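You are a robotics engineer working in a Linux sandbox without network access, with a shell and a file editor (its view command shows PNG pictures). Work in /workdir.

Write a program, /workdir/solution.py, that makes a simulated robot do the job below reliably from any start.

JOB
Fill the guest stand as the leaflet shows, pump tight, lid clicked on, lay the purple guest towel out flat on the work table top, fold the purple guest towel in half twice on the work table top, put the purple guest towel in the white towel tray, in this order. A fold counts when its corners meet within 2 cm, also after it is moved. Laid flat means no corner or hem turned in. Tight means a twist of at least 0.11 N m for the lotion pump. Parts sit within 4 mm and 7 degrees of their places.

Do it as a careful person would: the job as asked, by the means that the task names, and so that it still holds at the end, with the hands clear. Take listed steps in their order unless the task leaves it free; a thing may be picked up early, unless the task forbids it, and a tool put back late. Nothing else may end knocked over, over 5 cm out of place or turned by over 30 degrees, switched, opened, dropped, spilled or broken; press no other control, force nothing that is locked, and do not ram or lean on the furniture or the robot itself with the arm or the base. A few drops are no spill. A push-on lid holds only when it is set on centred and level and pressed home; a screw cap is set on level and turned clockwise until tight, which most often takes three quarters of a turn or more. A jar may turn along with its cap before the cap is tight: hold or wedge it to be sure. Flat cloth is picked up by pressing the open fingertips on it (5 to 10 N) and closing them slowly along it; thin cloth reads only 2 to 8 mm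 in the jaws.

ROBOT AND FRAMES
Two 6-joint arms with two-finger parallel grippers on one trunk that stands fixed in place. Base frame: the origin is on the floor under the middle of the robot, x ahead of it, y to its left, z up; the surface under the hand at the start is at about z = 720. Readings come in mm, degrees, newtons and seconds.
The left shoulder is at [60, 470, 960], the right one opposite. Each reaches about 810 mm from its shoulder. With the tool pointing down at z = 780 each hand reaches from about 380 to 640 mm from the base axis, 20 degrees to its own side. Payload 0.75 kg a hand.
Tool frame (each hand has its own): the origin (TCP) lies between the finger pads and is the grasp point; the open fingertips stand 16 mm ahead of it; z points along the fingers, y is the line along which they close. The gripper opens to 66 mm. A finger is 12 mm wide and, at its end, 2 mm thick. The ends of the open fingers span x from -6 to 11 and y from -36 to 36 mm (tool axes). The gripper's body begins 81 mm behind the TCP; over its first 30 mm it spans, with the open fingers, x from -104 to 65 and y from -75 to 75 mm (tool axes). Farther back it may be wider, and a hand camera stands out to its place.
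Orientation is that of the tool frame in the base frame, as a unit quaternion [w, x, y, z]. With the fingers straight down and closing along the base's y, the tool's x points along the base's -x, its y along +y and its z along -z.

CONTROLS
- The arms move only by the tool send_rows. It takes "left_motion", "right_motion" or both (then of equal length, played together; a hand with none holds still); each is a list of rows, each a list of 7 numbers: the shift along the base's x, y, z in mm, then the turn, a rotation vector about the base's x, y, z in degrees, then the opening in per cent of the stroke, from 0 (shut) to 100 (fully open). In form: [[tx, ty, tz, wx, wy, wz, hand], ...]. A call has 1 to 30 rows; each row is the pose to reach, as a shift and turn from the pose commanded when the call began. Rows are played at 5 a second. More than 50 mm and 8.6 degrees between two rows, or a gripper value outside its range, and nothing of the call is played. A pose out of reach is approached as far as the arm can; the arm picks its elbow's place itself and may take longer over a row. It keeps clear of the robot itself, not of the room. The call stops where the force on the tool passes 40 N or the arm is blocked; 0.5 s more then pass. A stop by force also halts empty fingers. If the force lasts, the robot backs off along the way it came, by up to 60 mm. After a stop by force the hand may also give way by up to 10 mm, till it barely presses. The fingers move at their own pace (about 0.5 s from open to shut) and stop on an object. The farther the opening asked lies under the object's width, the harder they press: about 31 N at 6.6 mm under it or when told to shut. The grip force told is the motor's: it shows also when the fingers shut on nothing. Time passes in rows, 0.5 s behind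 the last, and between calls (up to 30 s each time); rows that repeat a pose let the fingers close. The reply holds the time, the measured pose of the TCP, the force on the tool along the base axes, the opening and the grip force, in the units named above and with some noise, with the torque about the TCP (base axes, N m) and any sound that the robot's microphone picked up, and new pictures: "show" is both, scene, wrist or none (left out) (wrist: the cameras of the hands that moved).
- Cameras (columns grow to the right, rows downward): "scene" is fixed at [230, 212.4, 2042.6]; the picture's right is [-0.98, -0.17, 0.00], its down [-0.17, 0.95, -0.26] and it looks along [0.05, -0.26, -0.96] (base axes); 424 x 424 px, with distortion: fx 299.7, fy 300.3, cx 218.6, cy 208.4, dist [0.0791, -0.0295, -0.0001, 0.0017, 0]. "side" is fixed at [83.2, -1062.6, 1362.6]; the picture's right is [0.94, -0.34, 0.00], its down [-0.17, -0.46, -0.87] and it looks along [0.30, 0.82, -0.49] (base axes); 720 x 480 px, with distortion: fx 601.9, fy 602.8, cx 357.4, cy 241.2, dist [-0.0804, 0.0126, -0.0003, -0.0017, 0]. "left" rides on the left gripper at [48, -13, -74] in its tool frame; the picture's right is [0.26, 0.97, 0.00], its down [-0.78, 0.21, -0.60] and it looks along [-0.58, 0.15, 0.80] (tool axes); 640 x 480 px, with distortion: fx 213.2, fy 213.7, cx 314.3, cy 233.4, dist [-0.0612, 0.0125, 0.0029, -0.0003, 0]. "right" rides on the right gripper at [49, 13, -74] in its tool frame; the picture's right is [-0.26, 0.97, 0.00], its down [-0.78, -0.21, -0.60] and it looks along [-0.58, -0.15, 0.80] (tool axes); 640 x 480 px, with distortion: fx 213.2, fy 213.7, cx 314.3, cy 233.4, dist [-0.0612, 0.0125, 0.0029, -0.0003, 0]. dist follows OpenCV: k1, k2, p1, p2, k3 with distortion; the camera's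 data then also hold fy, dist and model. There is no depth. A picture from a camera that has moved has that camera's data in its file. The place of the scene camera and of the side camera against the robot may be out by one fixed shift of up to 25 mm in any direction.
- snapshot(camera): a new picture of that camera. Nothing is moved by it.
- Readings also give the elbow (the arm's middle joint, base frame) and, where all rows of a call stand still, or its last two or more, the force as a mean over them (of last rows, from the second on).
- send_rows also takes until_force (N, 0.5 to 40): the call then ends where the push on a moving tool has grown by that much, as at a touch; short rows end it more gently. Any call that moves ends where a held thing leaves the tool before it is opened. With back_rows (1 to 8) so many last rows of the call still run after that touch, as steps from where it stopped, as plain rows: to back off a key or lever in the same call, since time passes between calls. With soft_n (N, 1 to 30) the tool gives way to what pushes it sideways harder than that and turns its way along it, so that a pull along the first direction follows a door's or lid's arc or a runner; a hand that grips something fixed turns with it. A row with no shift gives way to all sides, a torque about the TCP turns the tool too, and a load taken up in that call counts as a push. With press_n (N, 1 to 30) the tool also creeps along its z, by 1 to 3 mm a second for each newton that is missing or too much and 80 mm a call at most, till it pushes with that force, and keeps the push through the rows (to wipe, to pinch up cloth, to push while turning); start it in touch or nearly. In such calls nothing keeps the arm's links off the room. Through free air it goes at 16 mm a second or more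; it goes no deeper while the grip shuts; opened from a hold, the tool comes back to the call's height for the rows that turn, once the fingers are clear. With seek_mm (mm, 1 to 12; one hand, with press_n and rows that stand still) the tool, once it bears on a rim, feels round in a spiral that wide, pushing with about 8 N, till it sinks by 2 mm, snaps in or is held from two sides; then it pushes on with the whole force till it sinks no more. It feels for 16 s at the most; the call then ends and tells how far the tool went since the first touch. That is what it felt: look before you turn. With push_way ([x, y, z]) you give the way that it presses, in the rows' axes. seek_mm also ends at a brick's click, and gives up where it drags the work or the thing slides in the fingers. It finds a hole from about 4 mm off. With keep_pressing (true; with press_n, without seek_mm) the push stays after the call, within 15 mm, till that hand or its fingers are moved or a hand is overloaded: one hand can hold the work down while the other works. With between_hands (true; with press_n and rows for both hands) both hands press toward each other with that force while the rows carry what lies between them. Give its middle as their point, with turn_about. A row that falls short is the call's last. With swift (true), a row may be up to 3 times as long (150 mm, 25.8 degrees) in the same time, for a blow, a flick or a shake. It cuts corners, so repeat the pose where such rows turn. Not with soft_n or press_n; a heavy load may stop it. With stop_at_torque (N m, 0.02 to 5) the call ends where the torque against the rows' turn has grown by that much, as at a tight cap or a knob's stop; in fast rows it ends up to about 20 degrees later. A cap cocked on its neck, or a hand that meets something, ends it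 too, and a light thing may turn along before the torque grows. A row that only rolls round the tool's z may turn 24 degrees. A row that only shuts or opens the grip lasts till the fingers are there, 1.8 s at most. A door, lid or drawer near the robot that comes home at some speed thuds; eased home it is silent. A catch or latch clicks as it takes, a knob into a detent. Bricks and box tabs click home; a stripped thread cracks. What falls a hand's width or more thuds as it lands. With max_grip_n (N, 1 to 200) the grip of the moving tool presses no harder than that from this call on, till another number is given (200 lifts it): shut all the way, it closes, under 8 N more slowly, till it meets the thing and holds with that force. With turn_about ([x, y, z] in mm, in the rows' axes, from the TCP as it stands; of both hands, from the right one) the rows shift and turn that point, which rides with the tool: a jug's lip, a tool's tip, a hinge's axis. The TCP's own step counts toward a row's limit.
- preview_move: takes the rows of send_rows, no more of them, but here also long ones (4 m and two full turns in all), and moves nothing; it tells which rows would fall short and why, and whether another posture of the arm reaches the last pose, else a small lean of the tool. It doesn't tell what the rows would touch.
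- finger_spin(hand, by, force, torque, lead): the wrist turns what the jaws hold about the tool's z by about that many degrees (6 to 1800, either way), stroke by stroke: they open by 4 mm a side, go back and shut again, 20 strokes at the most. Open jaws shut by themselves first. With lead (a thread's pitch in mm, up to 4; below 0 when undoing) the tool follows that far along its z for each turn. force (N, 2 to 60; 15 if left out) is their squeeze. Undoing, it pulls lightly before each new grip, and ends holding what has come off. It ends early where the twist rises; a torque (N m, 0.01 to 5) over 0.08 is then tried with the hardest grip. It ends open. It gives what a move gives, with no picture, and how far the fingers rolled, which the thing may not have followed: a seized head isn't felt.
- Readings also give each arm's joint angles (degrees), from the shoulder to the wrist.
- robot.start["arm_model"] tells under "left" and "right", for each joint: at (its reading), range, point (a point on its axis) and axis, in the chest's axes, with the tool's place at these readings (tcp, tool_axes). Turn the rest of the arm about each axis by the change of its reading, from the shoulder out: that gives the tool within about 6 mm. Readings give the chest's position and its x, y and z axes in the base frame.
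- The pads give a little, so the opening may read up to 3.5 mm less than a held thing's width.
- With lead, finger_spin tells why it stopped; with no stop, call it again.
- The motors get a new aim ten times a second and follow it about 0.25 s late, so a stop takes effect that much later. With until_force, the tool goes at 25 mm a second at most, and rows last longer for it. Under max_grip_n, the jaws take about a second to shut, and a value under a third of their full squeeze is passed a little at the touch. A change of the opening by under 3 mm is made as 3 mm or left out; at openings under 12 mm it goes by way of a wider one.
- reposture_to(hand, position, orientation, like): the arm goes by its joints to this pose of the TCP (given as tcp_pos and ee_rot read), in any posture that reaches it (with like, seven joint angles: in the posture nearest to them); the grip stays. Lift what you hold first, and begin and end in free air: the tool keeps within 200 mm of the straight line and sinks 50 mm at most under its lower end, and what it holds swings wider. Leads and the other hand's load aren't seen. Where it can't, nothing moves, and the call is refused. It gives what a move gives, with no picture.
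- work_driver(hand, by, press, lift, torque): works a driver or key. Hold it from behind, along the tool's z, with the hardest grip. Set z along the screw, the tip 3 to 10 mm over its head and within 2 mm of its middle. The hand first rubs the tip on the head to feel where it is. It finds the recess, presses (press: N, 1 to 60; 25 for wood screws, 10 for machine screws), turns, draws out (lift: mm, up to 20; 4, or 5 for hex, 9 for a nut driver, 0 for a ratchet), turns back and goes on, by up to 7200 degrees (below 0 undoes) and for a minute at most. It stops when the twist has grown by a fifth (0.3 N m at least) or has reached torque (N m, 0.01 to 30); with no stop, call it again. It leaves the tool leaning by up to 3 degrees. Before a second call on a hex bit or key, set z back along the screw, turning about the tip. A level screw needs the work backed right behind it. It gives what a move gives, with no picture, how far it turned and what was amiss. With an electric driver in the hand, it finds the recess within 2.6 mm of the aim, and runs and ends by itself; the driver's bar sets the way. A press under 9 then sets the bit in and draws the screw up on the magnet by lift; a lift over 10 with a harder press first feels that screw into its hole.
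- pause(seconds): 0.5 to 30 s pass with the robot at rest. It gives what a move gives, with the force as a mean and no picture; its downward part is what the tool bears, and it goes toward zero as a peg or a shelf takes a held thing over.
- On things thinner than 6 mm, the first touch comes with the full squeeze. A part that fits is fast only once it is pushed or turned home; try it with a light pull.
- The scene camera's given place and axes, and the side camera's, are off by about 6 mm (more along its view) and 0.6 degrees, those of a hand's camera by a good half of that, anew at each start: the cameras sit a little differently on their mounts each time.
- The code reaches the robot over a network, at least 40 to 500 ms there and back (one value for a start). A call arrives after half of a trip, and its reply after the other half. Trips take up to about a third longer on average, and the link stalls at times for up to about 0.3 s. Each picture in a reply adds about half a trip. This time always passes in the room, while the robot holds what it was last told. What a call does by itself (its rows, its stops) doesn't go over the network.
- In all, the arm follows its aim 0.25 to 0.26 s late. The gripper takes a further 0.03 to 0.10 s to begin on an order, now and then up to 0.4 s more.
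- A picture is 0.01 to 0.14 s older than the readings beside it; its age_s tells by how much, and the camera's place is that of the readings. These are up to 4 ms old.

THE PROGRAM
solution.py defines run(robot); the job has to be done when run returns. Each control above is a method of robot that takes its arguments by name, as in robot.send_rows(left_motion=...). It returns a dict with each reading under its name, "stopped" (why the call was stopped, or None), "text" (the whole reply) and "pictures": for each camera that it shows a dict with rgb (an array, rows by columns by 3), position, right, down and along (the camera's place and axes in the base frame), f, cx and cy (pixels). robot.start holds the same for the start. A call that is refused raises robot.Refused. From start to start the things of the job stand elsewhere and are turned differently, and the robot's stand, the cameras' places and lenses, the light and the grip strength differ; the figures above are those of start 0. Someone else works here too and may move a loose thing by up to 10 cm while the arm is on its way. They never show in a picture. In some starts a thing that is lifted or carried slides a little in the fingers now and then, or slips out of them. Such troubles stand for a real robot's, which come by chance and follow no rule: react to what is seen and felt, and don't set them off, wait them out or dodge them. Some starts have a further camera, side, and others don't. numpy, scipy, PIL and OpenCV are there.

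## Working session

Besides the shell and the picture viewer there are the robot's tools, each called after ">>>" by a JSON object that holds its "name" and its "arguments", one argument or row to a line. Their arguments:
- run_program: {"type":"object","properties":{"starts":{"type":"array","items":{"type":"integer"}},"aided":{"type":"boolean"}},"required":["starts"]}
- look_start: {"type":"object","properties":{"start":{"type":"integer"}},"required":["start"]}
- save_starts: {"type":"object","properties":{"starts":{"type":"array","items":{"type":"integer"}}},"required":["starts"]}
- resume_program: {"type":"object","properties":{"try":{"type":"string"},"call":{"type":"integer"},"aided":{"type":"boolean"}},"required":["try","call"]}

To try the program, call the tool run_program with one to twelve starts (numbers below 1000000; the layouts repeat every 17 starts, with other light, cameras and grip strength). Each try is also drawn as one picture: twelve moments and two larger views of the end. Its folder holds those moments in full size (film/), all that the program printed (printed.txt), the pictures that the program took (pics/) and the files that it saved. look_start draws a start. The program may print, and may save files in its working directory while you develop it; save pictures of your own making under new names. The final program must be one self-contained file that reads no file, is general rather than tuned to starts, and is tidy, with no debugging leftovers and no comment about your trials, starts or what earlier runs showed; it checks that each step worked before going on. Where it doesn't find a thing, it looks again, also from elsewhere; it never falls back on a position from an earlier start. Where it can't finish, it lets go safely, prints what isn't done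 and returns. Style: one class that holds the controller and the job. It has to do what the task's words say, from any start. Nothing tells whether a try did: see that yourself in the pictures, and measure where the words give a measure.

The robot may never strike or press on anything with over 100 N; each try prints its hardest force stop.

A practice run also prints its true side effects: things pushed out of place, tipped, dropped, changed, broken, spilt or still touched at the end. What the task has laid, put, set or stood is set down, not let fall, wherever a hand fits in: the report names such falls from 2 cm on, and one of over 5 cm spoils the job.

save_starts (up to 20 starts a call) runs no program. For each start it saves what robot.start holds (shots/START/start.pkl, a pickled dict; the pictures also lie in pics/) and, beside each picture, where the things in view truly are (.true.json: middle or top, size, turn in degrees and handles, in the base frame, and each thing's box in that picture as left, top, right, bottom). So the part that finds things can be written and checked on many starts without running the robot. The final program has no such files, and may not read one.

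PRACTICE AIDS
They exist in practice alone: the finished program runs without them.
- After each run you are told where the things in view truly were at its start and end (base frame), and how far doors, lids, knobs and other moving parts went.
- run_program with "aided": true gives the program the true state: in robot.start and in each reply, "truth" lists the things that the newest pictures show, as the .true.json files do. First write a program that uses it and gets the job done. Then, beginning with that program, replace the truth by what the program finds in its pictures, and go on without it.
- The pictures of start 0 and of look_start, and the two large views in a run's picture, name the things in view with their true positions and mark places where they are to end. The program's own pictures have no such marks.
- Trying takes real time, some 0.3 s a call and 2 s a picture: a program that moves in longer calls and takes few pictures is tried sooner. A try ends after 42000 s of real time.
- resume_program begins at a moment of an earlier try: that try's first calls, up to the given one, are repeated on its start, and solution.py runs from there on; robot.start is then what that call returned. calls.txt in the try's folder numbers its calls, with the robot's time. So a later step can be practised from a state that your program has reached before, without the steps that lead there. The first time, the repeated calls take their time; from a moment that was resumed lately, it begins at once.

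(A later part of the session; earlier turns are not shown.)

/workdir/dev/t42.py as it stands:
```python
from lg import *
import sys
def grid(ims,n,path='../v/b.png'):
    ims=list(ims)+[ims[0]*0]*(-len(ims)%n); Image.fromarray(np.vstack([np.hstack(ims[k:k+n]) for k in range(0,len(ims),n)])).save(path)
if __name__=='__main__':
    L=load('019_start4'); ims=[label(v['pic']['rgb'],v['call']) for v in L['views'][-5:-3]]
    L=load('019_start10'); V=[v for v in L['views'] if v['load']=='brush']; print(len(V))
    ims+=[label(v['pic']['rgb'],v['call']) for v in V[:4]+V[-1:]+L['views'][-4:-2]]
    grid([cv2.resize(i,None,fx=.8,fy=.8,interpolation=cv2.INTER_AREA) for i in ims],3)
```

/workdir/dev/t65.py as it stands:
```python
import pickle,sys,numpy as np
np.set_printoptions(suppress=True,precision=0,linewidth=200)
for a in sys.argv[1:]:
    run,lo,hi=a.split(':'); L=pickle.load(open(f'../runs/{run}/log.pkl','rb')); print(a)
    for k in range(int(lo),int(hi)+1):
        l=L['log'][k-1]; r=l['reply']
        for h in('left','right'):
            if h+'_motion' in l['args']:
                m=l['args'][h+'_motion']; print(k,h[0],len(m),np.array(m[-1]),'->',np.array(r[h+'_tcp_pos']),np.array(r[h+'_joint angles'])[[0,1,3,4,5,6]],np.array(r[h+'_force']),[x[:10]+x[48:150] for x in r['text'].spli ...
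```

>>> {"name": "run_program", "arguments": {
  "starts": [59,79,80,84,85,86,87,88,89,90,91,92],
  "aided": true
}}

```text
start 59: the program ran to its end; ended at 893 s after 366 calls; force stops 0; side effects: none; picture: runs/058_start59/film.png
truly, at the start (base frame, mm): guest stand middle [510.0, -390.0, 745.0], turned -90.0 degrees; round soap dish middle [375.0, -315.0, 739.0], turned -90.0 degrees; round rose soap middle [310.0, -315.0, 736.0], turned -90.0 degrees; tooth mug middle [376.0, -388.0, 763.0], turned -90.0 degrees; guest toothbrush middle [275.0, -406.0, 736.0], turned 0.0 degrees; lotion flask middle [311.0, -372.0, 763.0], turned -90.0 degrees; cotton wool pot middle [316.0, -433.0, 745.0], turned -90.0 degrees; lotion pump middle [368.0, -470.0, 759.0], turned -90.0 degrees; wooden pot lid middle [478.0, -442.0, 756.0], turned -90.0 degrees; purple guest towel middle [426.0, -70.0, 739.0], its own corners [[344.0, 19.0, 724.0], [419.0, -93.0, 723.0], [344.0, -180.0, 723.0], [556.0, -42.0, 723.0]], 30% lying open; work table top top [600.0, -38.0, 720.0], turned -90.0 degrees; guest towel tray top [421.0, 283.0, 725.0], turned -73.0 degrees; muddy handkerchief middle [97.0, -782.0, 761.0], its own corners [[217.0, -702.0, 761.0], [24.0, -662.0, 761.0], [-17.0, -857.0, 761.0], [176.0, -897.0, 761.0]], 100% lying open; washing up bowl middle [50.0, -1070.0, 820.0], turned -180.0 degrees; damp guest towel middle [452.0, -822.0, 775.0], its own corners [[543.0, -791.0, 763.0], [444.0, -736.0, 763.0], [294.0, -914.0, 763.0], [549.0, -928.0, 764.0]], 49% lying open; white towel tray middle [421.0, 283.0, 735.0], turned -73.0 degrees
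truly, at the end (base frame, mm): guest stand middle [510.0, -390.0, 745.0], turned -90.0 degrees; round soap dish middle [476.0, -348.0, 744.0], turned -101.0 degrees; round rose soap middle [476.0, -348.0, 760.0], turned -100.0 degrees; tooth mug middle [539.0, -393.0, 768.0], turned -91.0 degrees; guest toothbrush middle [546.0, -467.0, 807.0], turned -90.0 degrees; lotion flask middle [541.0, -321.0, 768.0], turned -124.0 degrees; cotton wool pot middle [479.0, -442.0, 750.0], turned 40.0 degrees; lotion pump middle [535.0, -321.0, 796.0], turned -91.0 degrees; wooden pot lid middle [479.0, -442.0, 774.0], turned -23.0 degrees; purple guest towel middle [422.0, 290.0, 738.0], its own corners [[369.0, 204.0, 741.0], [371.0, 194.0, 736.0], [369.0, 191.0, 729.0], [369.0, 206.0, 747.0]], 26% lying open; work table top top [600.0, -38.0, 720.0], turned -90.0 degrees; guest towel tray top [421.0, 283.0, 725.0], turned -73.0 degrees; toiletries tray middle [328.0, -390.0, 745.0], turned -90.0 degrees; white towel tray middle [421.0, 283.0, 735.0], turned -73.0 degrees
a corner of the towel could not be taken

start 79: the program ran to its end; ended at 2109 s after 839 calls; force stops 0; side effects: none; picture: runs/058_start79/film.png
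truly, at the start (base frame, mm): guest stand middle [460.0, -390.0, 745.0], turned -90.0 degrees; round soap dish middle [325.0, -315.0, 739.0], turned -90.0 degrees; round rose soap middle [260.0, -315.0, 736.0], turned -90.0 degrees; tooth mug middle [326.0, -388.0, 763.0], turned -90.0 degrees; guest toothbrush middle [225.0, -406.0, 736.0], turned 0.0 degrees; lotion flask middle [261.0, -372.0, 763.0], turned -90.0 degrees; cotton wool pot middle [266.0, -433.0, 745.0], turned -90.0 degrees; lotion pump middle [318.0, -470.0, 759.0], turned -90.0 degrees; wooden pot lid middle [428.0, -442.0, 756.0], turned -90.0 degrees; purple guest towel middle [376.0, -70.0, 739.0], its own corners [[294.0, 19.0, 724.0], [369.0, -93.0, 723.0], [294.0, -180.0, 723.0], [506.0, -42.0, 723.0]], 30% lying open; work table top top [550.0, -38.0, 720.0], turned -90.0 degrees; guest towel tray top [408.0, 295.0, 725.0], turned -93.0 degrees; toiletries tray middle [278.0, -390.0, 745.0], turned -90.0 degrees; white towel tray middle [408.0, 295.0, 735.0], turned -93.0 degrees
truly, at the end (base frame, mm): guest stand middle [460.0, -390.0, 745.0], turned -90.0 degrees; round soap dish middle [426.0, -348.0, 744.0], turned -89.0 degrees; round rose soap middle [424.0, -349.0, 760.0], turned -101.0 degrees; tooth mug middle [489.0, -393.0, 768.0], turned -90.0 degrees; guest toothbrush middle [495.0, -468.0, 807.0], turned -90.0 degrees; lotion flask middle [491.0, -320.0, 768.0], turned -149.0 degrees; cotton wool pot middle [429.0, -443.0, 750.0], turned -51.0 degrees; lotion pump middle [485.0, -320.0, 796.0], turned -95.0 degrees; wooden pot lid middle [429.0, -443.0, 774.0], turned 44.0 degrees; purple guest towel middle [312.0, -57.0, 726.0], its own corners [[295.0, -248.0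, 731.0], [201.0, 86.0, 723.0], [210.0, 105.0, 723.0], [285.0, -235.0, 729.0]], 52% lying open; work table top top [550.0, -38.0, 720.0], turned -90.0 degrees; guest towel tray top [408.0, 295.0, 725.0], turned -93.0 degrees; white towel tray middle [408.0, 295.0, 735.0], turned -93.0 degrees
the second fold came out crooked
the towel slipped
the second fold came out crooked
CAPPED

start 80: the program ran to its end; ended at 1085 s after 399 calls; force stops 0; side effects: none; picture: runs/058_start80/film.png
truly, at the start (base frame, mm): guest stand middle [530.0, -392.0, 745.0], turned -93.0 degrees; round soap dish middle [375.0, -315.0, 739.0], turned -90.0 degrees; round rose soap middle [310.0, -315.0, 736.0], turned -90.0 degrees; tooth mug middle [376.0, -388.0, 763.0], turned -90.0 degrees; guest toothbrush middle [275.0, -406.0, 736.0], turned 0.0 degrees; lotion flask middle [311.0, -372.0, 763.0], turned -90.0 degrees; cotton wool pot middle [316.0, -433.0, 745.0], turned -90.0 degrees; lotion pump middle [368.0, -470.0, 759.0], turned -90.0 degrees; wooden pot lid middle [496.0, -442.0, 756.0], turned -93.0 degrees; purple guest towel middle [426.0, -70.0, 739.0], its own corners [[344.0, 19.0, 724.0], [419.0, -93.0, 723.0], [344.0, -180.0, 723.0], [556.0, -42.0, 723.0]], 30% lying open; work table top top [600.0, -38.0, 720.0], turned -90.0 degrees; guest towel tray top [401.0, 290.0, 725.0], turned -101.0 degrees; toiletries tray middle [328.0, -390.0, 745.0], turned -90.0 degrees; white towel tray middle [401.0, 290.0, 735.0], turned -101.0 degrees; damp guest towel middle [452.0, -822.0, 775.0], its own corners [[543.0, -791.0, 763.0], [444.0, -736.0, 763.0], [294.0, -914.0, 763.0], [549.0, -928.0, 764.0]], 49% lying open
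truly, at the end (base frame, mm): guest stand middle [530.0, -392.0, 745.0], turned -93.0 degrees; round soap dish middle [499.0, -348.0, 744.0], turned -91.0 degrees; round rose soap middle [498.0, -347.0, 760.0], turned -100.0 degrees; tooth mug middle [559.0, -395.0, 768.0], turned -90.0 degrees; guest toothbrush middle [563.0, -471.0, 807.0], turned -93.0 degrees; lotion flask middle [563.0, -324.0, 768.0], turned -101.0 degrees; cotton wool pot middle [497.0, -442.0, 750.0], turned -52.0 degrees; lotion pump middle [558.0, -324.0, 795.0], turned -96.0 degrees; wooden pot lid middle [497.0, -442.0, 774.0], turned 38.0 degrees; purple guest towel middle [400.0, 295.0, 737.0], its own corners [[331.0, 225.0, 741.0], [321.0, 217.0, 742.0], [318.0, 221.0, 730.0], [328.0, 230.0, 752.0]], 27% lying open; work table top top [600.0, -38.0, 720.0], turned -90.0 degrees; guest towel tray top [401.0, 290.0, 725.0], turned -101.0 degrees; toiletries tray middle [328.0, -390.0, 745.0], turned -90.0 degrees; white towel tray middle [401.0, 290.0, 735.0], turned -101.0 degrees

start 84: the program ran to its end; ended at 1834 s after 681 calls; force stops 0; side effects: none; picture: runs/058_start84/film.png
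truly, at the start (base frame, mm): guest stand middle [560.0, -340.0, 745.0], turned -90.0 degrees; round soap dish middle [425.0, -265.0, 739.0], turned -90.0 degrees; round rose soap middle [360.0, -265.0, 736.0], turned -90.0 degrees; tooth mug middle [426.0, -338.0, 763.0], turned -90.0 degrees; guest toothbrush middle [325.0, -356.0, 736.0], turned 0.0 degrees; lotion flask middle [361.0, -322.0, 763.0], turned -90.0 degrees; cotton wool pot middle [366.0, -383.0, 745.0], turned -90.0 degrees; lotion pump middle [418.0, -420.0, 759.0], turned -90.0 degrees; wooden pot lid middle [528.0, -392.0, 756.0], turned -90.0 degrees; purple guest towel middle [476.0, -20.0, 739.0], its own corners [[394.0, 69.0, 724.0], [469.0, -43.0, 723.0], [394.0, -130.0, 723.0], [606.0, 8.0, 723.0]], 30% lying open; work table top top [650.0, 12.0, 720.0], turned -90.0 degrees; guest towel tray top [482.0, 339.0, 725.0], turned -86.0 degrees; toiletries tray middle [378.0, -340.0, 745.0], turned -90.0 degrees; white towel tray middle [482.0, 339.0, 735.0], turned -86.0 degrees
truly, at the end (base frame, mm): guest stand middle [560.0, -340.0, 745.0], turned -90.0 degrees; round soap dish middle [527.0, -298.0, 744.0], turned -91.0 degrees; round rose soap middle [525.0, -300.0, 760.0], turned -90.0 degrees; tooth mug middle [588.0, -344.0, 768.0], turned -90.0 degrees; guest toothbrush middle [596.0, -417.0, 807.0], turned -90.0 degrees; lotion flask middle [590.0, -270.0, 768.0], turned -100.0 degrees; cotton wool pot middle [529.0, -391.0, 750.0], turned 160.0 degrees; lotion pump middle [585.0, -270.0, 795.0], turned -93.0 degrees; wooden pot lid middle [529.0, -391.0, 774.0], turned 33.0 degrees; purple guest towel middle [487.0, 348.0, 737.0], its own corners [[415.0, 277.0, 734.0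], [419.0, 261.0, 733.0], [417.0, 268.0, 748.0], [415.0, 273.0, 728.0]], 26% lying open; work table top top [650.0, 12.0, 720.0], turned -90.0 degrees; guest towel tray top [482.0, 338.0, 725.0], turned -86.0 degrees; toiletries tray middle [378.0, -340.0, 745.0], turned -90.0 degrees; white towel tray middle [482.0, 338.0, 735.0], turned -86.0 degrees
a corner of the towel could not be taken
the towel's layers have shifted
a corner of the towel could not be taken
a corner of the towel could not be taken
the towel's layers have shifted

start 85: the program ran to its end; ended at 1562 s after 606 calls; force stops 0; side effects: none; picture: runs/058_start85/film.png
truly, at the start (base frame, mm): guest stand middle [510.0, -390.0, 745.0], turned -90.0 degrees; round soap dish middle [369.0, -325.0, 739.0], turned -94.0 degrees; round rose soap middle [304.0, -321.0, 736.0], turned -94.0 degrees; tooth mug middle [365.0, -398.0, 763.0], turned -94.0 degrees; guest toothbrush middle [263.0, -408.0, 736.0], turned -4.0 degrees; lotion flask middle [301.0, -378.0, 763.0], turned -94.0 degrees; cotton wool pot middle [302.0, -439.0, 745.0], turned -94.0 degrees; lotion pump middle [351.0, -479.0, 759.0], turned -94.0 degrees; wooden pot lid middle [478.0, -442.0, 756.0], turned -90.0 degrees; purple guest towel middle [426.0, -70.0, 739.0], its own corners [[344.0, 19.0, 724.0], [419.0, -93.0, 723.0], [344.0, -180.0, 723.0], [556.0, -42.0, 723.0]], 30% lying open; work table top top [600.0, -38.0, 720.0], turned -90.0 degrees; guest towel tray top [456.0, 278.0, 725.0], turned -85.0 degrees; toiletries tray middle [317.0, -397.0, 745.0], turned -94.0 degrees; white towel tray middle [456.0, 278.0, 735.0], turned -85.0 degrees
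truly, at the end (base frame, mm): guest stand middle [510.0, -390.0, 745.0], turned -90.0 degrees; round soap dish middle [477.0, -348.0, 744.0], turned -95.0 degrees; round rose soap middle [476.0, -348.0, 760.0], turned -104.0 degrees; tooth mug middle [539.0, -392.0, 768.0], turned -94.0 degrees; guest toothbrush middle [546.0, -467.0, 807.0], turned -90.0 degrees; lotion flask middle [541.0, -320.0, 768.0], turned 132.0 degrees; cotton wool pot middle [479.0, -441.0, 750.0], turned -55.0 degrees; lotion pump middle [536.0, -320.0, 795.0], turned -93.0 degrees; wooden pot lid middle [479.0, -441.0, 774.0], turned 29.0 degrees; purple guest towel middle [463.0, 279.0, 738.0], its own corners [[399.0, 199.0, 741.0], [400.0, 189.0, 734.0], [399.0, 191.0, 728.0], [398.0, 201.0, 749.0]], 26% lying open; work table top top [600.0, -38.0, 720.0], turned -90.0 degrees; guest towel tray top [456.0, 278.0, 725.0], turned -85.0 degrees; toiletries tray middle [317.0, -397.0, 745.0], turned -94.0 degrees; white towel tray middle [456.0, 278.0, 735.0], turned -85.0 degrees
the towel slipped
the second fold came out crooked
a corner of the towel could not be taken
a corner of the towel could not be taken

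start 86: the program ran to its end; ended at 540 s after 254 calls; force stops 0; side effects: none; picture: runs/058_start86/film.png
truly, at the start (base frame, mm): guest stand middle [510.0, -390.0, 745.0], turned -90.0 degrees; round soap dish middle [375.0, -315.0, 739.0], turned -90.0 degrees; round rose soap middle [310.0, -315.0, 736.0], turned -90.0 degrees; tooth mug middle [376.0, -388.0, 763.0], turned -90.0 degrees; guest toothbrush middle [275.0, -406.0, 736.0], turned 0.0 degrees; lotion flask middle [311.0, -372.0, 763.0], turned -90.0 degrees; cotton wool pot middle [316.0, -433.0, 745.0], turned -90.0 degrees; lotion pump middle [368.0, -470.0, 759.0], turned -90.0 degrees; wooden pot lid middle [478.0, -442.0, 756.0], turned -90.0 degrees; purple guest towel middle [426.0, -70.0, 739.0], its own corners [[344.0, 19.0, 724.0], [419.0, -93.0, 723.0], [344.0, -180.0, 723.0], [556.0, -42.0, 723.0]], 30% lying open; work table top top [600.0, -38.0, 720.0], turned -90.0 degrees; guest towel tray top [403.0, 280.0, 725.0], turned -89.0 degrees; toiletries tray middle [328.0, -390.0, 745.0], turned -90.0 degrees; white towel tray middle [403.0, 280.0, 735.0], turned -89.0 degrees
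truly, at the end (base frame, mm): guest stand middle [509.0, -391.0, 745.0], turned -90.0 degrees; round soap dish middle [375.0, -315.0, 739.0], turned -90.0 degrees; round rose soap middle [310.0, -315.0, 736.0], turned -90.0 degrees; tooth mug middle [536.0, -393.0, 768.0], turned -71.0 degrees; guest toothbrush middle [274.0, -405.0, 736.0], turned 0.0 degrees; lotion flask middle [605.0, -336.0, 741.0], turned 167.0 degrees; cotton wool pot middle [316.0, -433.0, 745.0], turned -90.0 degrees; lotion pump middle [618.0, -305.0, 739.0], turned 169.0 degrees; wooden pot lid middle [477.0, -443.0, 756.0], turned -89.0 degrees; purple guest towel middle [426.0, -70.0, 739.0], its own corners [[344.0, 19.0, 724.0], [419.0, -93.0, 723.0], [344.0, -180.0, 723.0], [556.0, -42.0, 723.0]], 30% lying open; work table top top [600.0, -38.0, 720.0], turned -90.0 degrees; guest towel tray top [403.0, 280.0, 725.0], turned -89.0 degrees; toiletries tray middle [327.0, -389.0, 745.0], turned -90.0 degrees; white towel tray middle [403.0, 280.0, 735.0], turned -89.0 degrees
the mug slipped
the pump could not be gripped
the pump could not be gripped
the pump could not be gripped
the pump could not be gripped
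the pump could not be gripped
the pump could not be gripped
Given up: a step went wrong again and again. Not done: screw the pump tight, turn the nozzle to the front, take the lid off the stand, stand the toothbrush in its socket, turn the bristles, stand the pot in its well, stand the dish in its well, click the lid on, lay the soap in its dish, find the towel tray, lay the towel out, fold it twice and put it in its tray.

start 87: the program ran to its end; ended at 1898 s after 698 calls; force stops 0; side effects: none; picture: runs/058_start87/film.png
truly, at the start (base frame, mm): guest stand middle [510.0, -440.0, 745.0], turned -90.0 degrees; round soap dish middle [373.0, -388.0, 739.0], turned -94.0 degrees; round rose soap middle [308.0, -383.0, 736.0], turned -94.0 degrees; tooth mug middle [369.0, -460.0, 763.0], turned -94.0 degrees; guest toothbrush middle [267.0, -470.0, 736.0], turned -4.0 degrees; lotion flask middle [305.0, -440.0, 763.0], turned -94.0 degrees; cotton wool pot middle [306.0, -501.0, 745.0], turned -94.0 degrees; lotion pump middle [354.0, -542.0, 759.0], turned -94.0 degrees; wooden pot lid middle [478.0, -492.0, 756.0], turned -90.0 degrees; purple guest towel middle [426.0, -120.0, 739.0], its own corners [[344.0, -31.0, 724.0], [419.0, -143.0, 723.0], [344.0, -230.0, 723.0], [556.0, -92.0, 723.0]], 30% lying open; work table top top [600.0, -88.0, 720.0], turned -90.0 degrees; guest towel tray top [414.0, 245.0, 725.0], turned -58.0 degrees; toiletries tray middle [321.0, -459.0, 745.0], turned -94.0 degrees; white towel tray middle [414.0, 245.0, 735.0], turned -58.0 degrees
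truly, at the end (base frame, mm): guest stand middle [510.0, -440.0, 745.0], turned -90.0 degrees; round soap dish middle [476.0, -398.0, 744.0], turned -94.0 degrees; round rose soap middle [476.0, -399.0, 760.0], turned -105.0 degrees; tooth mug middle [539.0, -442.0, 768.0], turned -94.0 degrees; guest toothbrush middle [546.0, -517.0, 807.0], turned -90.0 degrees; lotion flask middle [539.0, -370.0, 768.0], turned 137.0 degrees; cotton wool pot middle [479.0, -492.0, 750.0], turned -64.0 degrees; lotion pump middle [534.0, -370.0, 795.0], turned -90.0 degrees; wooden pot lid middle [479.0, -492.0, 774.0], turned 61.0 degrees; purple guest towel middle [418.0, 249.0, 738.0], its own corners [[383.0, 153.0, 741.0], [391.0, 142.0, 739.0], [382.0, 143.0, 728.0], [381.0, 158.0, 757.0]], 26% lying open; work table top top [600.0, -88.0, 720.0], turned -90.0 degrees; guest towel tray top [414.0, 245.0, 725.0], turned -58.0 degrees; toiletries tray middle [321.0, -459.0, 745.0], turned -94.0 degrees; white towel tray middle [414.0, 245.0, 735.0], turned -58.0 degrees
the towel's layers have shifted

start 88: the program ran to its end; ended at 1399 s after 529 calls; force stops 0; side effects: none; picture: runs/058_start88/film.png
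truly, at the start (base frame, mm): guest stand middle [510.0, -340.0, 745.0], turned -90.0 degrees; round soap dish middle [367.0, -277.0, 739.0], turned -89.0 degrees; round rose soap middle [302.0, -278.0, 736.0], turned -89.0 degrees; tooth mug middle [369.0, -350.0, 763.0], turned -89.0 degrees; guest toothbrush middle [268.0, -369.0, 736.0], turned 1.0 degrees; lotion flask middle [304.0, -335.0, 763.0], turned -89.0 degrees; cotton wool pot middle [310.0, -396.0, 745.0], turned -89.0 degrees; lotion pump middle [362.0, -432.0, 759.0], turned -89.0 degrees; wooden pot lid middle [478.0, -392.0, 756.0], turned -90.0 degrees; purple guest towel middle [426.0, -20.0, 739.0], its own corners [[344.0, 69.0, 724.0], [419.0, -43.0, 723.0], [344.0, -130.0, 723.0], [556.0, 8.0, 723.0]], 30% lying open; work table top top [600.0, 12.0, 720.0], turned -90.0 degrees; guest towel tray top [449.0, 334.0, 725.0], turned -99.0 degrees; toiletries tray middle [321.0, -353.0, 745.0], turned -89.0 degrees; white towel tray middle [449.0, 334.0, 735.0], turned -99.0 degrees
truly, at the end (base frame, mm): guest stand middle [510.0, -340.0, 745.0], turned -90.0 degrees; round soap dish middle [476.0, -297.0, 744.0], turned -89.0 degrees; round rose soap middle [476.0, -297.0, 760.0], turned -98.0 degrees; tooth mug middle [537.0, -343.0, 768.0], turned -89.0 degrees; guest toothbrush middle [547.0, -417.0, 807.0], turned -90.0 degrees; lotion flask middle [541.0, -269.0, 768.0], turned -127.0 degrees; cotton wool pot middle [479.0, -392.0, 750.0], turned -48.0 degrees; lotion pump middle [535.0, -269.0, 795.0], turned -91.0 degrees; wooden pot lid middle [479.0, -392.0, 774.0], turned -92.0 degrees; purple guest towel middle [451.0, 338.0, 737.0], its own corners [[374.0, 274.0,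 750.0], [369.0, 270.0, 728.0], [370.0, 272.0, 734.0], [368.0, 271.0, 747.0]], 25% lying open; work table top top [600.0, 12.0, 720.0], turned -90.0 degrees; guest towel tray top [449.0, 334.0, 725.0], turned -99.0 degrees; toiletries tray middle [321.0, -353.0, 745.0], turned -89.0 degrees; white towel tray middle [449.0, 334.0, 735.0], turned -99.0 degrees
the pot would not go into its place
a corner of the towel could not be taken

start 89: the program ran to its end; ended at 1578 s after 589 calls; force stops 0; side effects: none; picture: runs/058_start89/film.png
truly, at the start (base frame, mm): guest stand middle [460.0, -390.0, 745.0], turned -90.0 degrees; round soap dish middle [309.0, -333.0, 739.0], turned -85.0 degrees; round rose soap middle [244.0, -338.0, 736.0], turned -85.0 degrees; tooth mug middle [316.0, -406.0, 763.0], turned -85.0 degrees; guest toothbrush middle [217.0, -432.0, 736.0], turned 5.0 degrees; lotion flask middle [250.0, -395.0, 763.0], turned -85.0 degrees; cotton wool pot middle [260.0, -455.0, 745.0], turned -85.0 degrees; lotion pump middle [314.0, -488.0, 759.0], turned -85.0 degrees; wooden pot lid middle [428.0, -442.0, 756.0], turned -90.0 degrees; purple guest towel middle [376.0, -70.0, 739.0], its own corners [[294.0, 19.0, 724.0], [369.0, -93.0, 723.0], [294.0, -180.0, 723.0], [506.0, -42.0, 723.0]], 30% lying open; work table top top [550.0, -38.0, 720.0], turned -90.0 degrees; guest towel tray top [352.0, 260.0, 725.0], turned -85.0 degrees; toiletries tray middle [268.0, -412.0, 745.0], turned -85.0 degrees; white towel tray middle [352.0, 260.0, 735.0], turned -85.0 degrees
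truly, at the end (base frame, mm): guest stand middle [460.0, -390.0, 745.0], turned -91.0 degrees; round soap dish middle [427.0, -348.0, 744.0], turned -85.0 degrees; round rose soap middle [428.0, -346.0, 760.0], turned -75.0 degrees; tooth mug middle [489.0, -393.0, 768.0], turned -86.0 degrees; guest toothbrush middle [496.0, -467.0, 807.0], turned -91.0 degrees; lotion flask middle [492.0, -319.0, 768.0], turned -60.0 degrees; cotton wool pot middle [428.0, -442.0, 750.0], turned 69.0 degrees; lotion pump middle [486.0, -319.0, 796.0], turned -93.0 degrees; wooden pot lid middle [428.0, -442.0, 774.0], turned 62.0 degrees; purple guest towel middle [349.0, 271.0, 738.0], its own corners [[292.0, 190.0, 728.0], [296.0, 178.0, 744.0], [302.0, 172.0, 741.0], [290.0, 184.0, 737.0]], 27% lying open; work table top top [550.0, -38.0, 720.0], turned -90.0 degrees; guest towel tray top [352.0, 260.0, 725.0], turned -85.0 degrees; toiletries tray middle [268.0, -412.0, 745.0], turned -85.0 degrees; white towel tray middle [352.0, 260.0, 735.0], turned -85.0 degrees
truly, parts that move: shipping carton left wall turns from 90 (shut) to 0 (open) degrees: 2 at the start, 2 to 2 on the way, 2 at the end; shipping carton front bottom flap turns from 90 (shut) to 0 (open) degrees: 0 at the start, 0 to 0 on the way, 0 at the end; shipping carton left bottom flap turns from 90 (shut) to 0 (open) degrees: 0 at the start, 0 to 0 on the way, 0 at the end; shipping carton front top flap turns from 90 (shut) to 0 (open) degrees: 0 at the start, 0 to 0 on the way, 0 at the end
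a corner of the towel could not be taken
a corner of the towel could not be taken
the towel slipped

start 90: the program ran to its end; ended at 896 s after 380 calls; force stops 0; side effects: none; picture: runs/058_start90/film.png
truly, at the start (base frame, mm): guest stand middle [460.0, -390.0, 745.0], turned -90.0 degrees; round soap dish middle [325.0, -315.0, 739.0], turned -90.0 degrees; round rose soap middle [260.0, -315.0, 736.0], turned -90.0 degrees; tooth mug middle [326.0, -388.0, 763.0], turned -90.0 degrees; guest toothbrush middle [225.0, -406.0, 736.0], turned 0.0 degrees; lotion flask middle [261.0, -372.0, 763.0], turned -90.0 degrees; cotton wool pot middle [266.0, -433.0, 745.0], turned -90.0 degrees; lotion pump middle [318.0, -470.0, 759.0], turned -90.0 degrees; wooden pot lid middle [428.0, -442.0, 756.0], turned -90.0 degrees; purple guest towel middle [376.0, -70.0, 739.0], its own corners [[294.0, 19.0, 724.0], [369.0, -93.0, 723.0], [294.0, -180.0, 723.0], [506.0, -42.0, 723.0]], 30% lying open; work table top top [550.0, -38.0, 720.0], turned -90.0 degrees; guest towel tray top [403.0, 285.0, 725.0], turned -123.0 degrees; toiletries tray middle [278.0, -390.0, 745.0], turned -90.0 degrees; white towel tray middle [403.0, 285.0, 735.0], turned -123.0 degrees
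truly, at the end (base frame, mm): guest stand middle [460.0, -390.0, 745.0], turned -90.0 degrees; round soap dish middle [426.0, -349.0, 744.0], turned -90.0 degrees; round rose soap middle [428.0, -347.0, 760.0], turned -100.0 degrees; tooth mug middle [489.0, -393.0, 768.0], turned -90.0 degrees; guest toothbrush middle [495.0, -468.0, 807.0], turned -90.0 degrees; lotion flask middle [490.0, -319.0, 768.0], turned -144.0 degrees; cotton wool pot middle [429.0, -441.0, 750.0], turned -31.0 degrees; lotion pump middle [485.0, -319.0, 796.0], turned -93.0 degrees; wooden pot lid middle [429.0, -441.0, 774.0], turned 49.0 degrees; purple guest towel middle [401.0, 282.0, 737.0], its own corners [[299.0, 264.0, 728.0], [303.0, 257.0, 752.0], [301.0, 249.0, 740.0], [296.0, 257.0, 737.0]], 26% lying open; work table top top [550.0, -38.0, 720.0], turned -90.0 degrees; guest towel tray top [403.0, 285.0, 725.0], turned -123.0 degrees; toiletries tray middle [278.0, -390.0, 745.0], turned -90.0 degrees; white towel tray middle [403.0, 285.0, 735.0], turned -123.0 degrees

start 91: the program ran to its end; ended at 1548 s after 591 calls; force stops 0; side effects: none; picture: runs/058_start91/film.png
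truly, at the start (base frame, mm): guest stand middle [560.0, -390.0, 745.0], turned -90.0 degrees; round soap dish middle [416.0, -316.0, 739.0], turned -89.0 degrees; round rose soap middle [351.0, -317.0, 736.0], turned -89.0 degrees; tooth mug middle [419.0, -389.0, 763.0], turned -89.0 degrees; guest toothbrush middle [318.0, -409.0, 736.0], turned 1.0 degrees; lotion flask middle [354.0, -374.0, 763.0], turned -89.0 degrees; cotton wool pot middle [360.0, -435.0, 745.0], turned -89.0 degrees; lotion pump middle [412.0, -471.0, 759.0], turned -89.0 degrees; wooden pot lid middle [528.0, -442.0, 756.0], turned -90.0 degrees; purple guest towel middle [476.0, -70.0, 739.0], its own corners [[394.0, 19.0, 724.0], [469.0, -93.0, 723.0], [394.0, -180.0, 723.0], [606.0, -42.0, 723.0]], 30% lying open; work table top top [650.0, -38.0, 720.0], turned -90.0 degrees; guest towel tray top [455.0, 297.0, 725.0], turned -102.0 degrees; toiletries tray middle [371.0, -392.0, 745.0], turned -89.0 degrees; white towel tray middle [455.0, 297.0, 735.0], turned -102.0 degrees
truly, at the end (base frame, mm): guest stand middle [560.0, -390.0, 745.0], turned -90.0 degrees; round soap dish middle [525.0, -348.0, 744.0], turned -90.0 degrees; round rose soap middle [525.0, -348.0, 760.0], turned -99.0 degrees; tooth mug middle [589.0, -392.0, 768.0], turned -89.0 degrees; guest toothbrush middle [597.0, -467.0, 807.0], turned -90.0 degrees; lotion flask middle [590.0, -319.0, 768.0], turned -125.0 degrees; cotton wool pot middle [529.0, -442.0, 750.0], turned -61.0 degrees; lotion pump middle [585.0, -319.0, 796.0], turned -93.0 degrees; wooden pot lid middle [529.0, -442.0, 774.0], turned -25.0 degrees; purple guest towel middle [460.0, 305.0, 738.0], its own corners [[382.0, 237.0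, 741.0], [386.0, 229.0, 733.0], [385.0, 232.0, 728.0], [383.0, 235.0, 752.0]], 26% lying open; work table top top [650.0, -38.0, 720.0], turned -90.0 degrees; guest towel tray top [455.0, 297.0, 725.0], turned -102.0 degrees; toiletries tray middle [371.0, -391.0, 745.0], turned -89.0 degrees; white towel tray middle [455.0, 297.0, 735.0], turned -102.0 degrees
the towel's layers have shifted

start 92: the program ran to its end; ended at 1044 s after 386 calls; force stops 0; side effects: none; picture: runs/058_start92/film.png
truly, at the start (base frame, mm): guest stand middle [560.0, -390.0, 745.0], turned -90.0 degrees; round soap dish middle [412.0, -334.0, 739.0], turned -89.0 degrees; round rose soap middle [347.0, -336.0, 736.0], turned -89.0 degrees; tooth mug middle [415.0, -407.0, 763.0], turned -89.0 degrees; guest toothbrush middle [314.0, -427.0, 736.0], turned 1.0 degrees; lotion flask middle [349.0, -393.0, 763.0], turned -89.0 degrees; cotton wool pot middle [356.0, -454.0, 745.0], turned -89.0 degrees; lotion pump middle [408.0, -489.0, 759.0], turned -89.0 degrees; wooden pot lid middle [528.0, -442.0, 756.0], turned -90.0 degrees; purple guest towel middle [476.0, -70.0, 739.0], its own corners [[394.0, 19.0, 724.0], [469.0, -93.0, 723.0], [394.0, -180.0, 723.0], [606.0, -42.0, 723.0]], 30% lying open; work table top top [650.0, -38.0, 720.0], turned -90.0 degrees; guest towel tray top [488.0, 303.0, 725.0], turned -114.0 degrees; toiletries tray middle [367.0, -410.0, 745.0], turned -89.0 degrees
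truly, at the end (base frame, mm): guest stand middle [559.0, -390.0, 745.0], turned -90.0 degrees; round soap dish middle [525.0, -348.0, 744.0], turned -89.0 degrees; round rose soap middle [525.0, -348.0, 760.0], turned -89.0 degrees; tooth mug middle [588.0, -393.0, 768.0], turned -88.0 degrees; guest toothbrush middle [596.0, -467.0, 807.0], turned -90.0 degrees; lotion flask middle [589.0, -319.0, 768.0], turned -51.0 degrees; cotton wool pot middle [528.0, -442.0, 750.0], turned -35.0 degrees; lotion pump middle [584.0, -319.0, 795.0], turned -94.0 degrees; wooden pot lid middle [528.0, -442.0, 774.0], turned 30.0 degrees; purple guest towel middle [488.0, 314.0, 737.0], its own corners [[391.0, 274.0, 743.0], [388.0, 270.0, 736.0], [387.0, 275.0, 728.0], [395.0, 278.0, 749.0]], 26% lying open; work table top top [650.0, -38.0, 720.0], turned -90.0 degrees; guest towel tray top [488.0, 303.0, 725.0], turned -114.0 degrees; toiletries tray middle [368.0, -411.0, 745.0], turned -89.0 degrees; white towel tray middle [488.0, 303.0, 735.0], turned -114.0 degrees
```

```bash
cd /workdir/dev; cut -c1-260 ../runs/058_start86/log.txt | awk '/set the pump/,0' | head -70
```

```text
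== set the pump on the flask (54) 115.0
    load 33 0.47 [ 9.1  0.1 58.2] [-17.7  -4.2]
    tip 0.0 [0. 0. 0.]
    under 0.55 [-1.4  0.  -0. ]
    load 33 0.49 [ 8.5  0.2 58.4] [-0.4  0.2]
    tip 0.0 [0. 0. 0.]
    under 0.59 [ 0.3 -0.   0. ]
    load 33 0.49 [ 7.8  0.1 58.7] [ 0.4 -0.2]
    tip 0.14 [ 0.3  0.2 -0. ]
    under 0.63 [ 0.4 -0.  -0. ]
    load 33 0.44 [ 7.7  0.2 58.8] [-0.2  0.1]
    tip 0.0 [-0. -0.  0.]
    under 0.61 [0. 0. 0.]
    load 33 0.49 [ 6.9  0.2 58.9] [1.4 0.2]
    tip 0.15 [-0.7  0.1  0. ]
    under 0.62 [ 0.  -0.1  0.1]
    load 33 0.62 [-4.   0.7 56. ] [19.3  4.3]
    tip 0.36 [-0.3 -0.4  0. ]
    under 0.61 [ 0.1 -0.   0.1]
  aligned 5 [-11.6   1.8   1.7]
  lowered -3.5704371938896884 [-1.5 -0.6 13.4] [1.3, 0.9, -2.0]
  seated [-2.  -1.2 -3.9] [-0.5, 0.3, -3.5]
    load 9 0.68 [-1.9  0.7 53.8] [0.5 0.5]
    tip 0.17 [-0.1  0.1  0. ]
    under 0.44 [-0.3  0.5  0. ]
    load 1 0.74 [-1.2  0.7 54.5] [-1.2 -0.4]
    tip 0.0 [0. 0. 0.]
    under 0.39 [ 1.1 -0.7 -0. ]
  aligned 1 [-0.   0.8  0.8]
    press [ 0.6  0.9 -0. ] [-2.4, -1.7, 5.0] -0.24021506820190552 []
  STOP 78 stopped in row 21 (right hand): the torque grew by the amount asked; the commanded pose is now the measured one ['stopped in row 21 (right hand): the torque grew by the amount asked; the commanded pose is now the measured one']
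  turn 40 [ 3.9  2.2 38.6] [-1.8, -0.7, 0.7] 0.01 True
== screw the pump tight (81) 175.6
  flask seen 0.52
  pump seen 0.84 [-0.   0.  38.7] TRUE pump [24. 70. 49.] tilt 0 yaw -84.0 TRUE flask [29. 70. 10.] tilt 0 yaw -44.0
  flask seen 0.25
  pump seen 0.0 [-0.2 -0.2 38.7] TRUE pump [36. 53. 47.] tilt 18 yaw -82.0 TRUE flask [35. 62.  8.] tilt 18 yaw -42.0
  flask seen 0.22
  pump seen 0.07 [-0.2 -0.1 38.9] TRUE pump [36. 52. 47.] tilt 19 yaw -80.0 TRUE flask [35. 62.  8.] tilt 19 yaw -42.0
  flask seen 0.32
  pump seen 0.11 [ 1.4  1.5 38.8] TRUE pump [37. 51. 47.] tilt 20 yaw -80.0 TRUE flask [36. 62.  8.] tilt 20 yaw -42.0
  flask seen 0.18
  pump seen 0.07 [ 1.5  1.6 37.7] TRUE pump [37. 52. 47.] tilt 20 yaw -80.0 TRUE flask [36. 62.  9.] tilt 20 yaw -42.0
  head 0.0 [ 0.4  2.3 89.8] -174.0
  flask seen 0.29
  pump seen 0.09 [ 1.4  1.6 35.3] TRUE pump [40. 50. 46.] tilt 23 yaw -79.0 TRUE flask [37. 61.  8.] tilt 23 yaw -41.0
  flask seen 0.29
  pump seen 0.04 [ 1.4  1.7 36.8] TRUE pump [40. 50. 46.] tilt 23 yaw -79.0 TRUE flask [37. 61.  8.] tilt 23 yaw -41.0
  flask seen 0.27
  pump seen 0.0 [ 1.3  1.7 36.2] TRUE pump [40. 50. 46.] tilt 23 yaw -79.0 TRUE flask [37. 61.  8.] tilt 23 yaw -41.0
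  head 0.0 [ 1.1 -0.4 85.5] -172.0
  flask seen 0.18
  pump seen 0.04 [ 1.3  1.8 34. ] TRUE pump [45. 60. 47.] tilt 21 yaw -73.0 TRUE flask [39. 66.  8.] tilt 21 yaw -43.0
  flask seen 0.27
  pump seen 0.0 [ 1.3  1.7 33.7] TRUE pump [45. 56. 46.] tilt 22 yaw -73.0 TRUE flask [39. 64.  8.] tilt 22 yaw -43.0
NOTE the pump could not be gripped 101 231.8
  flask seen 0.32
  pump seen 0.09 [-0.3  1.7 33.9] TRUE pump [45. 56. 46.] tilt 22 yaw -73.0 TRUE flask [39. 64.  8.] tilt 22 yaw -43.0
  flask seen 0.15
  pump seen 0.0 [-0.3  1.7 33.7] TRUE pump [45. 56. 46.] tilt 22 yaw -73.0 TRUE flask [39. 64.  8.] tilt 22 yaw -43.0
  head 0.0 [-2.3  1.2 83.5] -170.0
  flask seen 0.21
  pump seen 0.07 [-0.2  1.7 30.6] TRUE pump [45. 56. 46.] tilt 22 yaw -73.0 TRUE flask [39. 64.  8.] tilt 22 yaw -43.0
  flask seen 0.18
  pump seen 0.07 [-0.3  1.8 31.9] TRUE pump [45. 56. 46.] tilt 22 yaw -73.0 TRUE flask [39. 64.  8.] tilt 22 yaw -43.0
  head 0.0 [ 0.4  2.4 81.5] 22.0
  flask seen 0.15
  pump seen 0.09 [-0.3  1.7 28.6] TRUE pump [45. 56. 46.] tilt 22 yaw -73.0 TRUE flask [39. 64.  8.] tilt 22 yaw -43.0
  flask seen 0.19
  pump seen 0.05 [-0.3  1.7 28.7] TRUE pump [45. 56. 46.] tilt 22 yaw -73.0 TRUE flask [39. 64.  8.] tilt 22 yaw -43.0
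```

```bash
cd /workdir/dev; sed -n 258,465p job_stand.py
```

```text
        return share > 0.4

    def holding(self, foot, heading):
        """The tool pose in which the load stands upright with its foot at foot."""
        axes = tool_axes(heading)
        up = axes @ self.in_hand[:3, 2]
        tilt = np.cross(up, [0, 0, 1])
        return tool_at(foot, turn(unit(tilt) * np.degrees(np.arccos(min(1.0, up[2])))) @ axes, self.in_hand[:3, 3])

    def load_foot(self):
        return (self.pose('right') @ self.in_hand)[:3, 3]

    def align(self, target, heading, within, under=None):
        """Bring the load's foot to target(), by sight; under is the thing that it is to go onto."""
        for _ in range(6):
            view = self.look('right')
            if not self.see_load(view):
                raise Trouble(f'the {self.load} slipped')
            if under:
                foot, share = self.check(under, view)
                say('    under', round(share, 2), foot - self.where(under))
                if share > 0.3 and np.linalg.norm(foot - self.where(under)) < 3:
                    self.note(under, np.r_[foot[:2], self.where(under)[2]])
            goal, miss = self.holding(target(), heading), self.load_foot() - target()
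            if self.room('right', goal, self.gap('right'), self.obstacles([under])) < -2 or self.room_in_joints('right', goal) < 0:
                raise Trouble(f'the {self.load} has tipped in the fingers')
            if np.hypot(*miss[:2]) < within and abs(miss[2]) < 2 and np.abs(offset(goal, self.pose('right'))[3:]).max() < 1:
                break
            if self.move('right', nudged(goal, np.r_[miss * 0.15, 0, 0, 0]), speed=40, show=True):
                raise Trouble(f'the {self.load} could not be brought over its place')
        say('  aligned', _, miss)

    def carry(self, target, rise, skip=(), headings=HEADINGS):
        """Carry the load until its foot hovers by rise over target; gives the hand's heading."""
        poses = [(abs(heading) / 30, self.holding(target, heading)) for heading in headings]
        best = self.roomiest(poses, min(STROKE, self.gap('right') + 14), skip, rise + 25)
        self.travel('right', lifted(best, rise), speed=100, show=True)
        return next(heading for heading, (_, pose) in zip(headings, poses) if pose is best)

    def lower(self, foot, heading):
        """Lower the load toward foot, with the soft arm as a spring; gives how far above it the load has stayed."""
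        self.move('right', self.holding(foot, heading), speed=25, touch=True)
        return self.load_foot()[2] - foot[2]

    def hook(self, rim, heading, side):
        """Tip the load, lower its near side past a rim, draw it against that, which centres it, and level it.

        side is 1 for a cap that goes over the rim and -1 for a foot that goes into it."""
        out, left = turn([0, 0, self.bearing('right', rim)])[:, :2].T

        def pose(shift, rise, force, tilt):
            foot = self.pressing('right', rim + side * shift * out + [0, 0, rise], force)
            return tool_at(foot, turn(-tilt * left) @ self.holding(foot, heading)[:3, :3], self.in_hand[:3, 3])

        self.move('right', [pose(-4, 7, 0, 8), pose(-4, -1, 1, 8)], speed=25, touch=True)
        self.move('right', pose(2.5, -2, 1.5, 8), speed=15, touch=True)
        self.move('right', pose(1.5, -5.5, 2.5, -1), speed=10, touch=True, show=True)
        self.see_load(self.look('right'))

    def insert(self, place, depth, heading, within=0.7, under=None, force=2.5, probe=1.5, straight=8):
        """Lower the load onto place(), which lies by depth under the rim that it has to pass.

        The camera tells distance poorly, so further tries lie by probe nearer and farther;
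        after so many straight tries the load is hooked in."""
        for count, shift in enumerate((0, -1, 1, 0, -2, 2, -1, 1)[:straight + 4]):
            def seat(rise=0.0):
                return place() + (count < straight) * shift * probe * turn([0, 0, heading])[:, 0] + [0, 0, rise]

            if count < straight:
                self.align(lambda: seat(depth + 4), heading, within, under)
                self.lower(seat(max(-2, depth - 8)), heading)
            else:
                self.align(lambda: seat(depth + 7), heading, 1.2)
                self.hook(seat(depth), heading, -1)
            say('  lowered', self.load_foot()[2] - seat(depth - 8)[2], self.load_foot() - seat(), self.reply['right_force'])
            if self.load_foot()[2] < seat(depth - 3.5)[2]:
                self.lower(self.pressing('right', seat(), force), heading)
                say('  seated', self.load_foot() - seat(), self.reply['right_force'])
                if self.load_foot()[2] < seat(min(5, depth / 2))[2]:
                    return
            self.move('right', lifted(self.pose('right'), seat(depth + 7)[2] - self.load_foot()[2]), speed=40, show=True)
        raise Trouble(f'the {self.load} would not go into its place')

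    def let_go(self):
        """Open the fingers and draw the hand up clear of the load; within the dish's rim they have hardly room to open."""
        name, top = self.load, BULK[self.load][1]
        self.move('right', self.pose('right'))
        self.note(name, self.load_foot())
        self.load = None
        if name == 'soap' and self.tips('right')[2] < self.where('dish')[2] + BULK['dish'][1] + 3:
            self.grip({'right': self.gap('right') + 4.5}, 4)
            self.move('right', lifted(self.pose('right'), 8), speed=30)
        self.grip({'right': min(STROKE, self.gap('right') + 14)}, 4)
        self.move('right', lifted(self.pose('right'), self.where(name)[2] + top + 15 - self.tips('right')[2]), speed=70, show=True)

    # ------------------------------------------------------------ filling the stand

    def place_of(self, name):
        """Where the foot of a thing belongs."""
        well, height = PLACES[name]
        return apply(self.board('stand'), [*WELLS[well][:2], STAND_TOP - WELL_DEPTH + height])

    def seat(self, name):
        """Stand a thing in its well."""
        self.pick(name, self.place_of(name))
        heading = self.carry(self.place_of(name), WELL_DEPTH + 12)
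        self.insert(lambda: self.place_of(name), WELL_DEPTH, heading, straight={'dish': 0, 'pot': 4}.get(name, 2))
        self.empty.discard(name)
        self.let_go()
        self.confirm(name)

    def confirm(self, name):
        """See that a thing which has just been let go stands in its place."""
        place = self.place_of(name)
        foot, share = self.check(name, self.look('right'), place)
        say('check', name, foot - place, round(share, 2), rel(self.robot, name))
        if share > 0.4 and np.linalg.norm(foot - place) < 2.5:
            return self.note(name, (foot + place) / 2)
        foot, share = self.check(name, self.look_down('right', place - [40, 0, 0], 240), self.place_of(name))
        say('check again', foot - self.place_of(name), round(share, 2))
        if (share < 0.3 or np.linalg.norm(foot - self.place_of(name)) > 5) and name != 'lid':
            raise Trouble(f'the {name} is not in its place')
        self.note(name, self.place_of(name))

    def spare_spot(self, name, grasp=None):
        """A free spot of the tray for a thing, out of the way of the hand at grasp; the far right is filled first."""
        (radius, top), others = BULK[name], self.cylinders([name])
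        spots = np.array([(x, y, TRAY_FLOOR) for x in range(-20, 73 - int(radius), 3) for y in range(-72, 73, 3)])

        def room_at(p):
            gaps = [np.hypot(p[0] - x, p[1] - y) - r - radius for x, y, r, _, _ in others]
            if grasp is not None and min(gaps) > 0:
                gaps.append(self.room('right', grasp, 22, surface_of([(p[0], p[1], radius, p[2], p[2] + top)])))
            return min(*gaps, 9)

        places = apply(self.board('blue tray'), spots)
        return places[np.argmax([room_at(p) for p in places] + spots @ [0.04, -0.004, 0])]

    def set_aside(self, spot):
        """Set the load down on spot as it was when it was taken; if it has tipped since, that levels it."""
        self.in_hand = self.as_taken
        heading = self.carry(spot, 16)
        self.settle('right', self.holding(spot + [0, 0, 8], heading), 2, 2)
        self.lower(self.pressing('right', spot, 3), heading)
        self.let_go()

    def put_back(self):
        """Return a load that cannot stand by itself to where it was taken from."""
        self.travel('right', lifted(self.taken_at, 50), speed=100)
        self.settle('right', lifted(self.taken_at, 50))
        self.move('right', self.taken_at, speed=40, until_force=12)
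        self.load = None
        self.grip({'right': self.gap('right') + 14})
        self.move('right', lifted(self.pose('right'), 50), speed=70)

    def park(self, name, grasp=None):
        """Set a thing aside on the tray, out of the way of the hand at grasp."""
        spot = self.spare_spot(name, grasp)
        self.pick(name, spot)
        self.set_aside(spot)

    def lay_soap(self):
        self.pick('soap', self.place_of('soap'))
        heading = self.carry(self.place_of('soap'), 22, ['dish'])
        self.insert(lambda: self.place_of('soap'), 8, heading, 1.2)
        self.let_go()
        self.confirm('soap')

    def close_pot(self):
        """Set the lid on the pot and press it until it clicks."""
        self.pick('lid', self.place_of('lid'))

        def rim(rise=0.0):
            return self.where('pot') + [0, 0, BULK['pot'][1] + rise]

        heading, self.heard = self.carry(rim(), 14, ['pot']), ''
        for force in (14, 18, 22, 26):
            self.align(lambda: rim(7), heading, 1.2)
            self.hook(rim(), heading, 1)
            say('  lowered', self.load_foot()[2] - rim(-8)[2], self.load_foot() - rim(), self.heard)
            if 'snap' not in self.heard:
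                self.call('send_rows', right_motion=[[0.0] * 6 + [self.opening['right'] * 100 / STROKE]] * 5, press_n=force, seek_mm=6)
                say('  lid', force, self.load_foot() - rim(), self.heard)
            if 'snap' not in self.heard and self.load_foot()[2] < rim(-4)[2]:
                self.bear_down(heading, force + 6)
                say('  lid', force + 6, self.load_foot() - rim(), self.heard)
            if 'snap' in self.heard:
                self.let_go()
                return self.confirm('lid')
            self.move('right', lifted(self.pose('right'), 30), speed=40, show=True)
        raise Trouble('the lid would not click on')

    def heading(self, hand='right'):
        return heading_of(self.pose(hand))

    def bearing(self, hand, point):
        """The direction of a point from the hand's shoulder."""
        out = point[:2] - self.arm[hand]['points'][0][:2]
        return np.degrees(np.arctan2(out[1], out[0]))

    def pressing(self, hand, point, force):
        """Where to aim so that the arm presses straight down on point with about that force; it is softer at long reach."""
        stiffness = 0.8 * (490 / np.clip(self.reach(hand, point), 390, 620)) ** 2.2
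        return point - force / stiffness * (turn([0, 0, self.bearing(hand, point)]) @ [0.47, 0, 1])

    def set_pump(self):
        """Take the pump from its holder, hang it into the flask and start its thread."""
        view = self.locate('pump', self.where('pump'), 110, 210)
```

```bash
cd /workdir/dev; python t65.py 058_start86:76:86 | cut -c1-250; cat t77.py; python t77.py 058_start86:81,82,83
```

```text
058_start86:76:86
76 r 2 [ 2.  1.  2.  0. -0.  0. 10.] -> [ 538. -316.  814.] [  18.   38.   82.    0.   57. -150.] [5. 2. 5.] 
77 r 5 [-5. -2. -8. -0.  0. -0. 10.] -> [ 536. -317.  813.] [  18.   37.   83.    0.   56. -150.] [-2. -2.  5.] 
78 r 24 [   1.   -2.   -1.    8.    7. -162.   10.] -> [ 540. -317.  813.] [ 17.  38.  81.   2.  59. -19.] [-2. -1.  1.] ['stopped inby the amount asked; the commanded pose is now the measured one']
79 r 2 [ 0.  0.  0.  0.  0.  0. 10.] -> [ 539. -317.  813.] [ 17.  38.  81.   2.  59. -19.] [-2. -1.  1.] 
80 r 5 [ 0.  0.  0.  0.  0.  0. 60.] -> [ 539. -318.  813.] [ 17.  38.  81.   2.  59. -19.] [-3. -1. -1.] 
81 r 6 [-2. -0. 39. -0.  0.  1. 60.] -> [ 539. -318.  853.] [ 17.  35.  78.   2.  65. -19.] [-2. -1.  0.] 
82 r 22 [ -0.   2.  -3.  -7.  -6. 136.  67.] -> [ 538. -315.  842.] [  17.   36.   79.    2.   63. -156.] [ 9.  3. -2.] 
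83 r 6 [ -7.  -4. -20.  -0.   0.  -1.  55.] -> [ 536. -319.  838.] [  17.   35.   82.    1.   59. -154.] [ 6.  2. 10.] 
84 r 6 [-1.  0. 28.  0. -0.  0. 55.] -> [ 531. -320.  859.] [  17.   32.   82.    1.   63. -154.] [-0.  1. -1.] 
85 r 21 [   4.    2.   -9.    7.    6. -124.   67.] -> [ 532. -319.  842.] [ 17.  35.  81.   2.  62. -30.] [10.  3. -2.] 
86 r 21 [  6.   6.   9.  -7.  -6. 124.  67.] -> [ 539. -312.  852.] [  17.   36.   77.    2.   66. -155.] [ 8.  3. -1.] 
# wrist pictures: run:calls ... (crop around the fingers)
from t42 import *
import os
ims=[]; sc=float(os.environ.get('S',.7)); cams=os.environ.get('CAM','left,right').split(','); a,b,c,d=eval(os.environ.get('CR','20,400,90,550'))
for x in sys.argv[1:]:
    run,cs=x.split(':'); L=load(run)
    for k in map(int,cs.split(',')):
        for cam,p in L['log'][k-1]['reply']['pictures'].items():
            if cam in cams: ims.append(label(cv2.resize(p['rgb'][a:b,c:d],None,fx=sc,fy=sc,interpolation=cv2.INTER_AREA),f'{run[9:]}:{k} {cam}'))
    del L
print(len(ims)); grid(ims,int(os.environ.get('W',4)))
2
```

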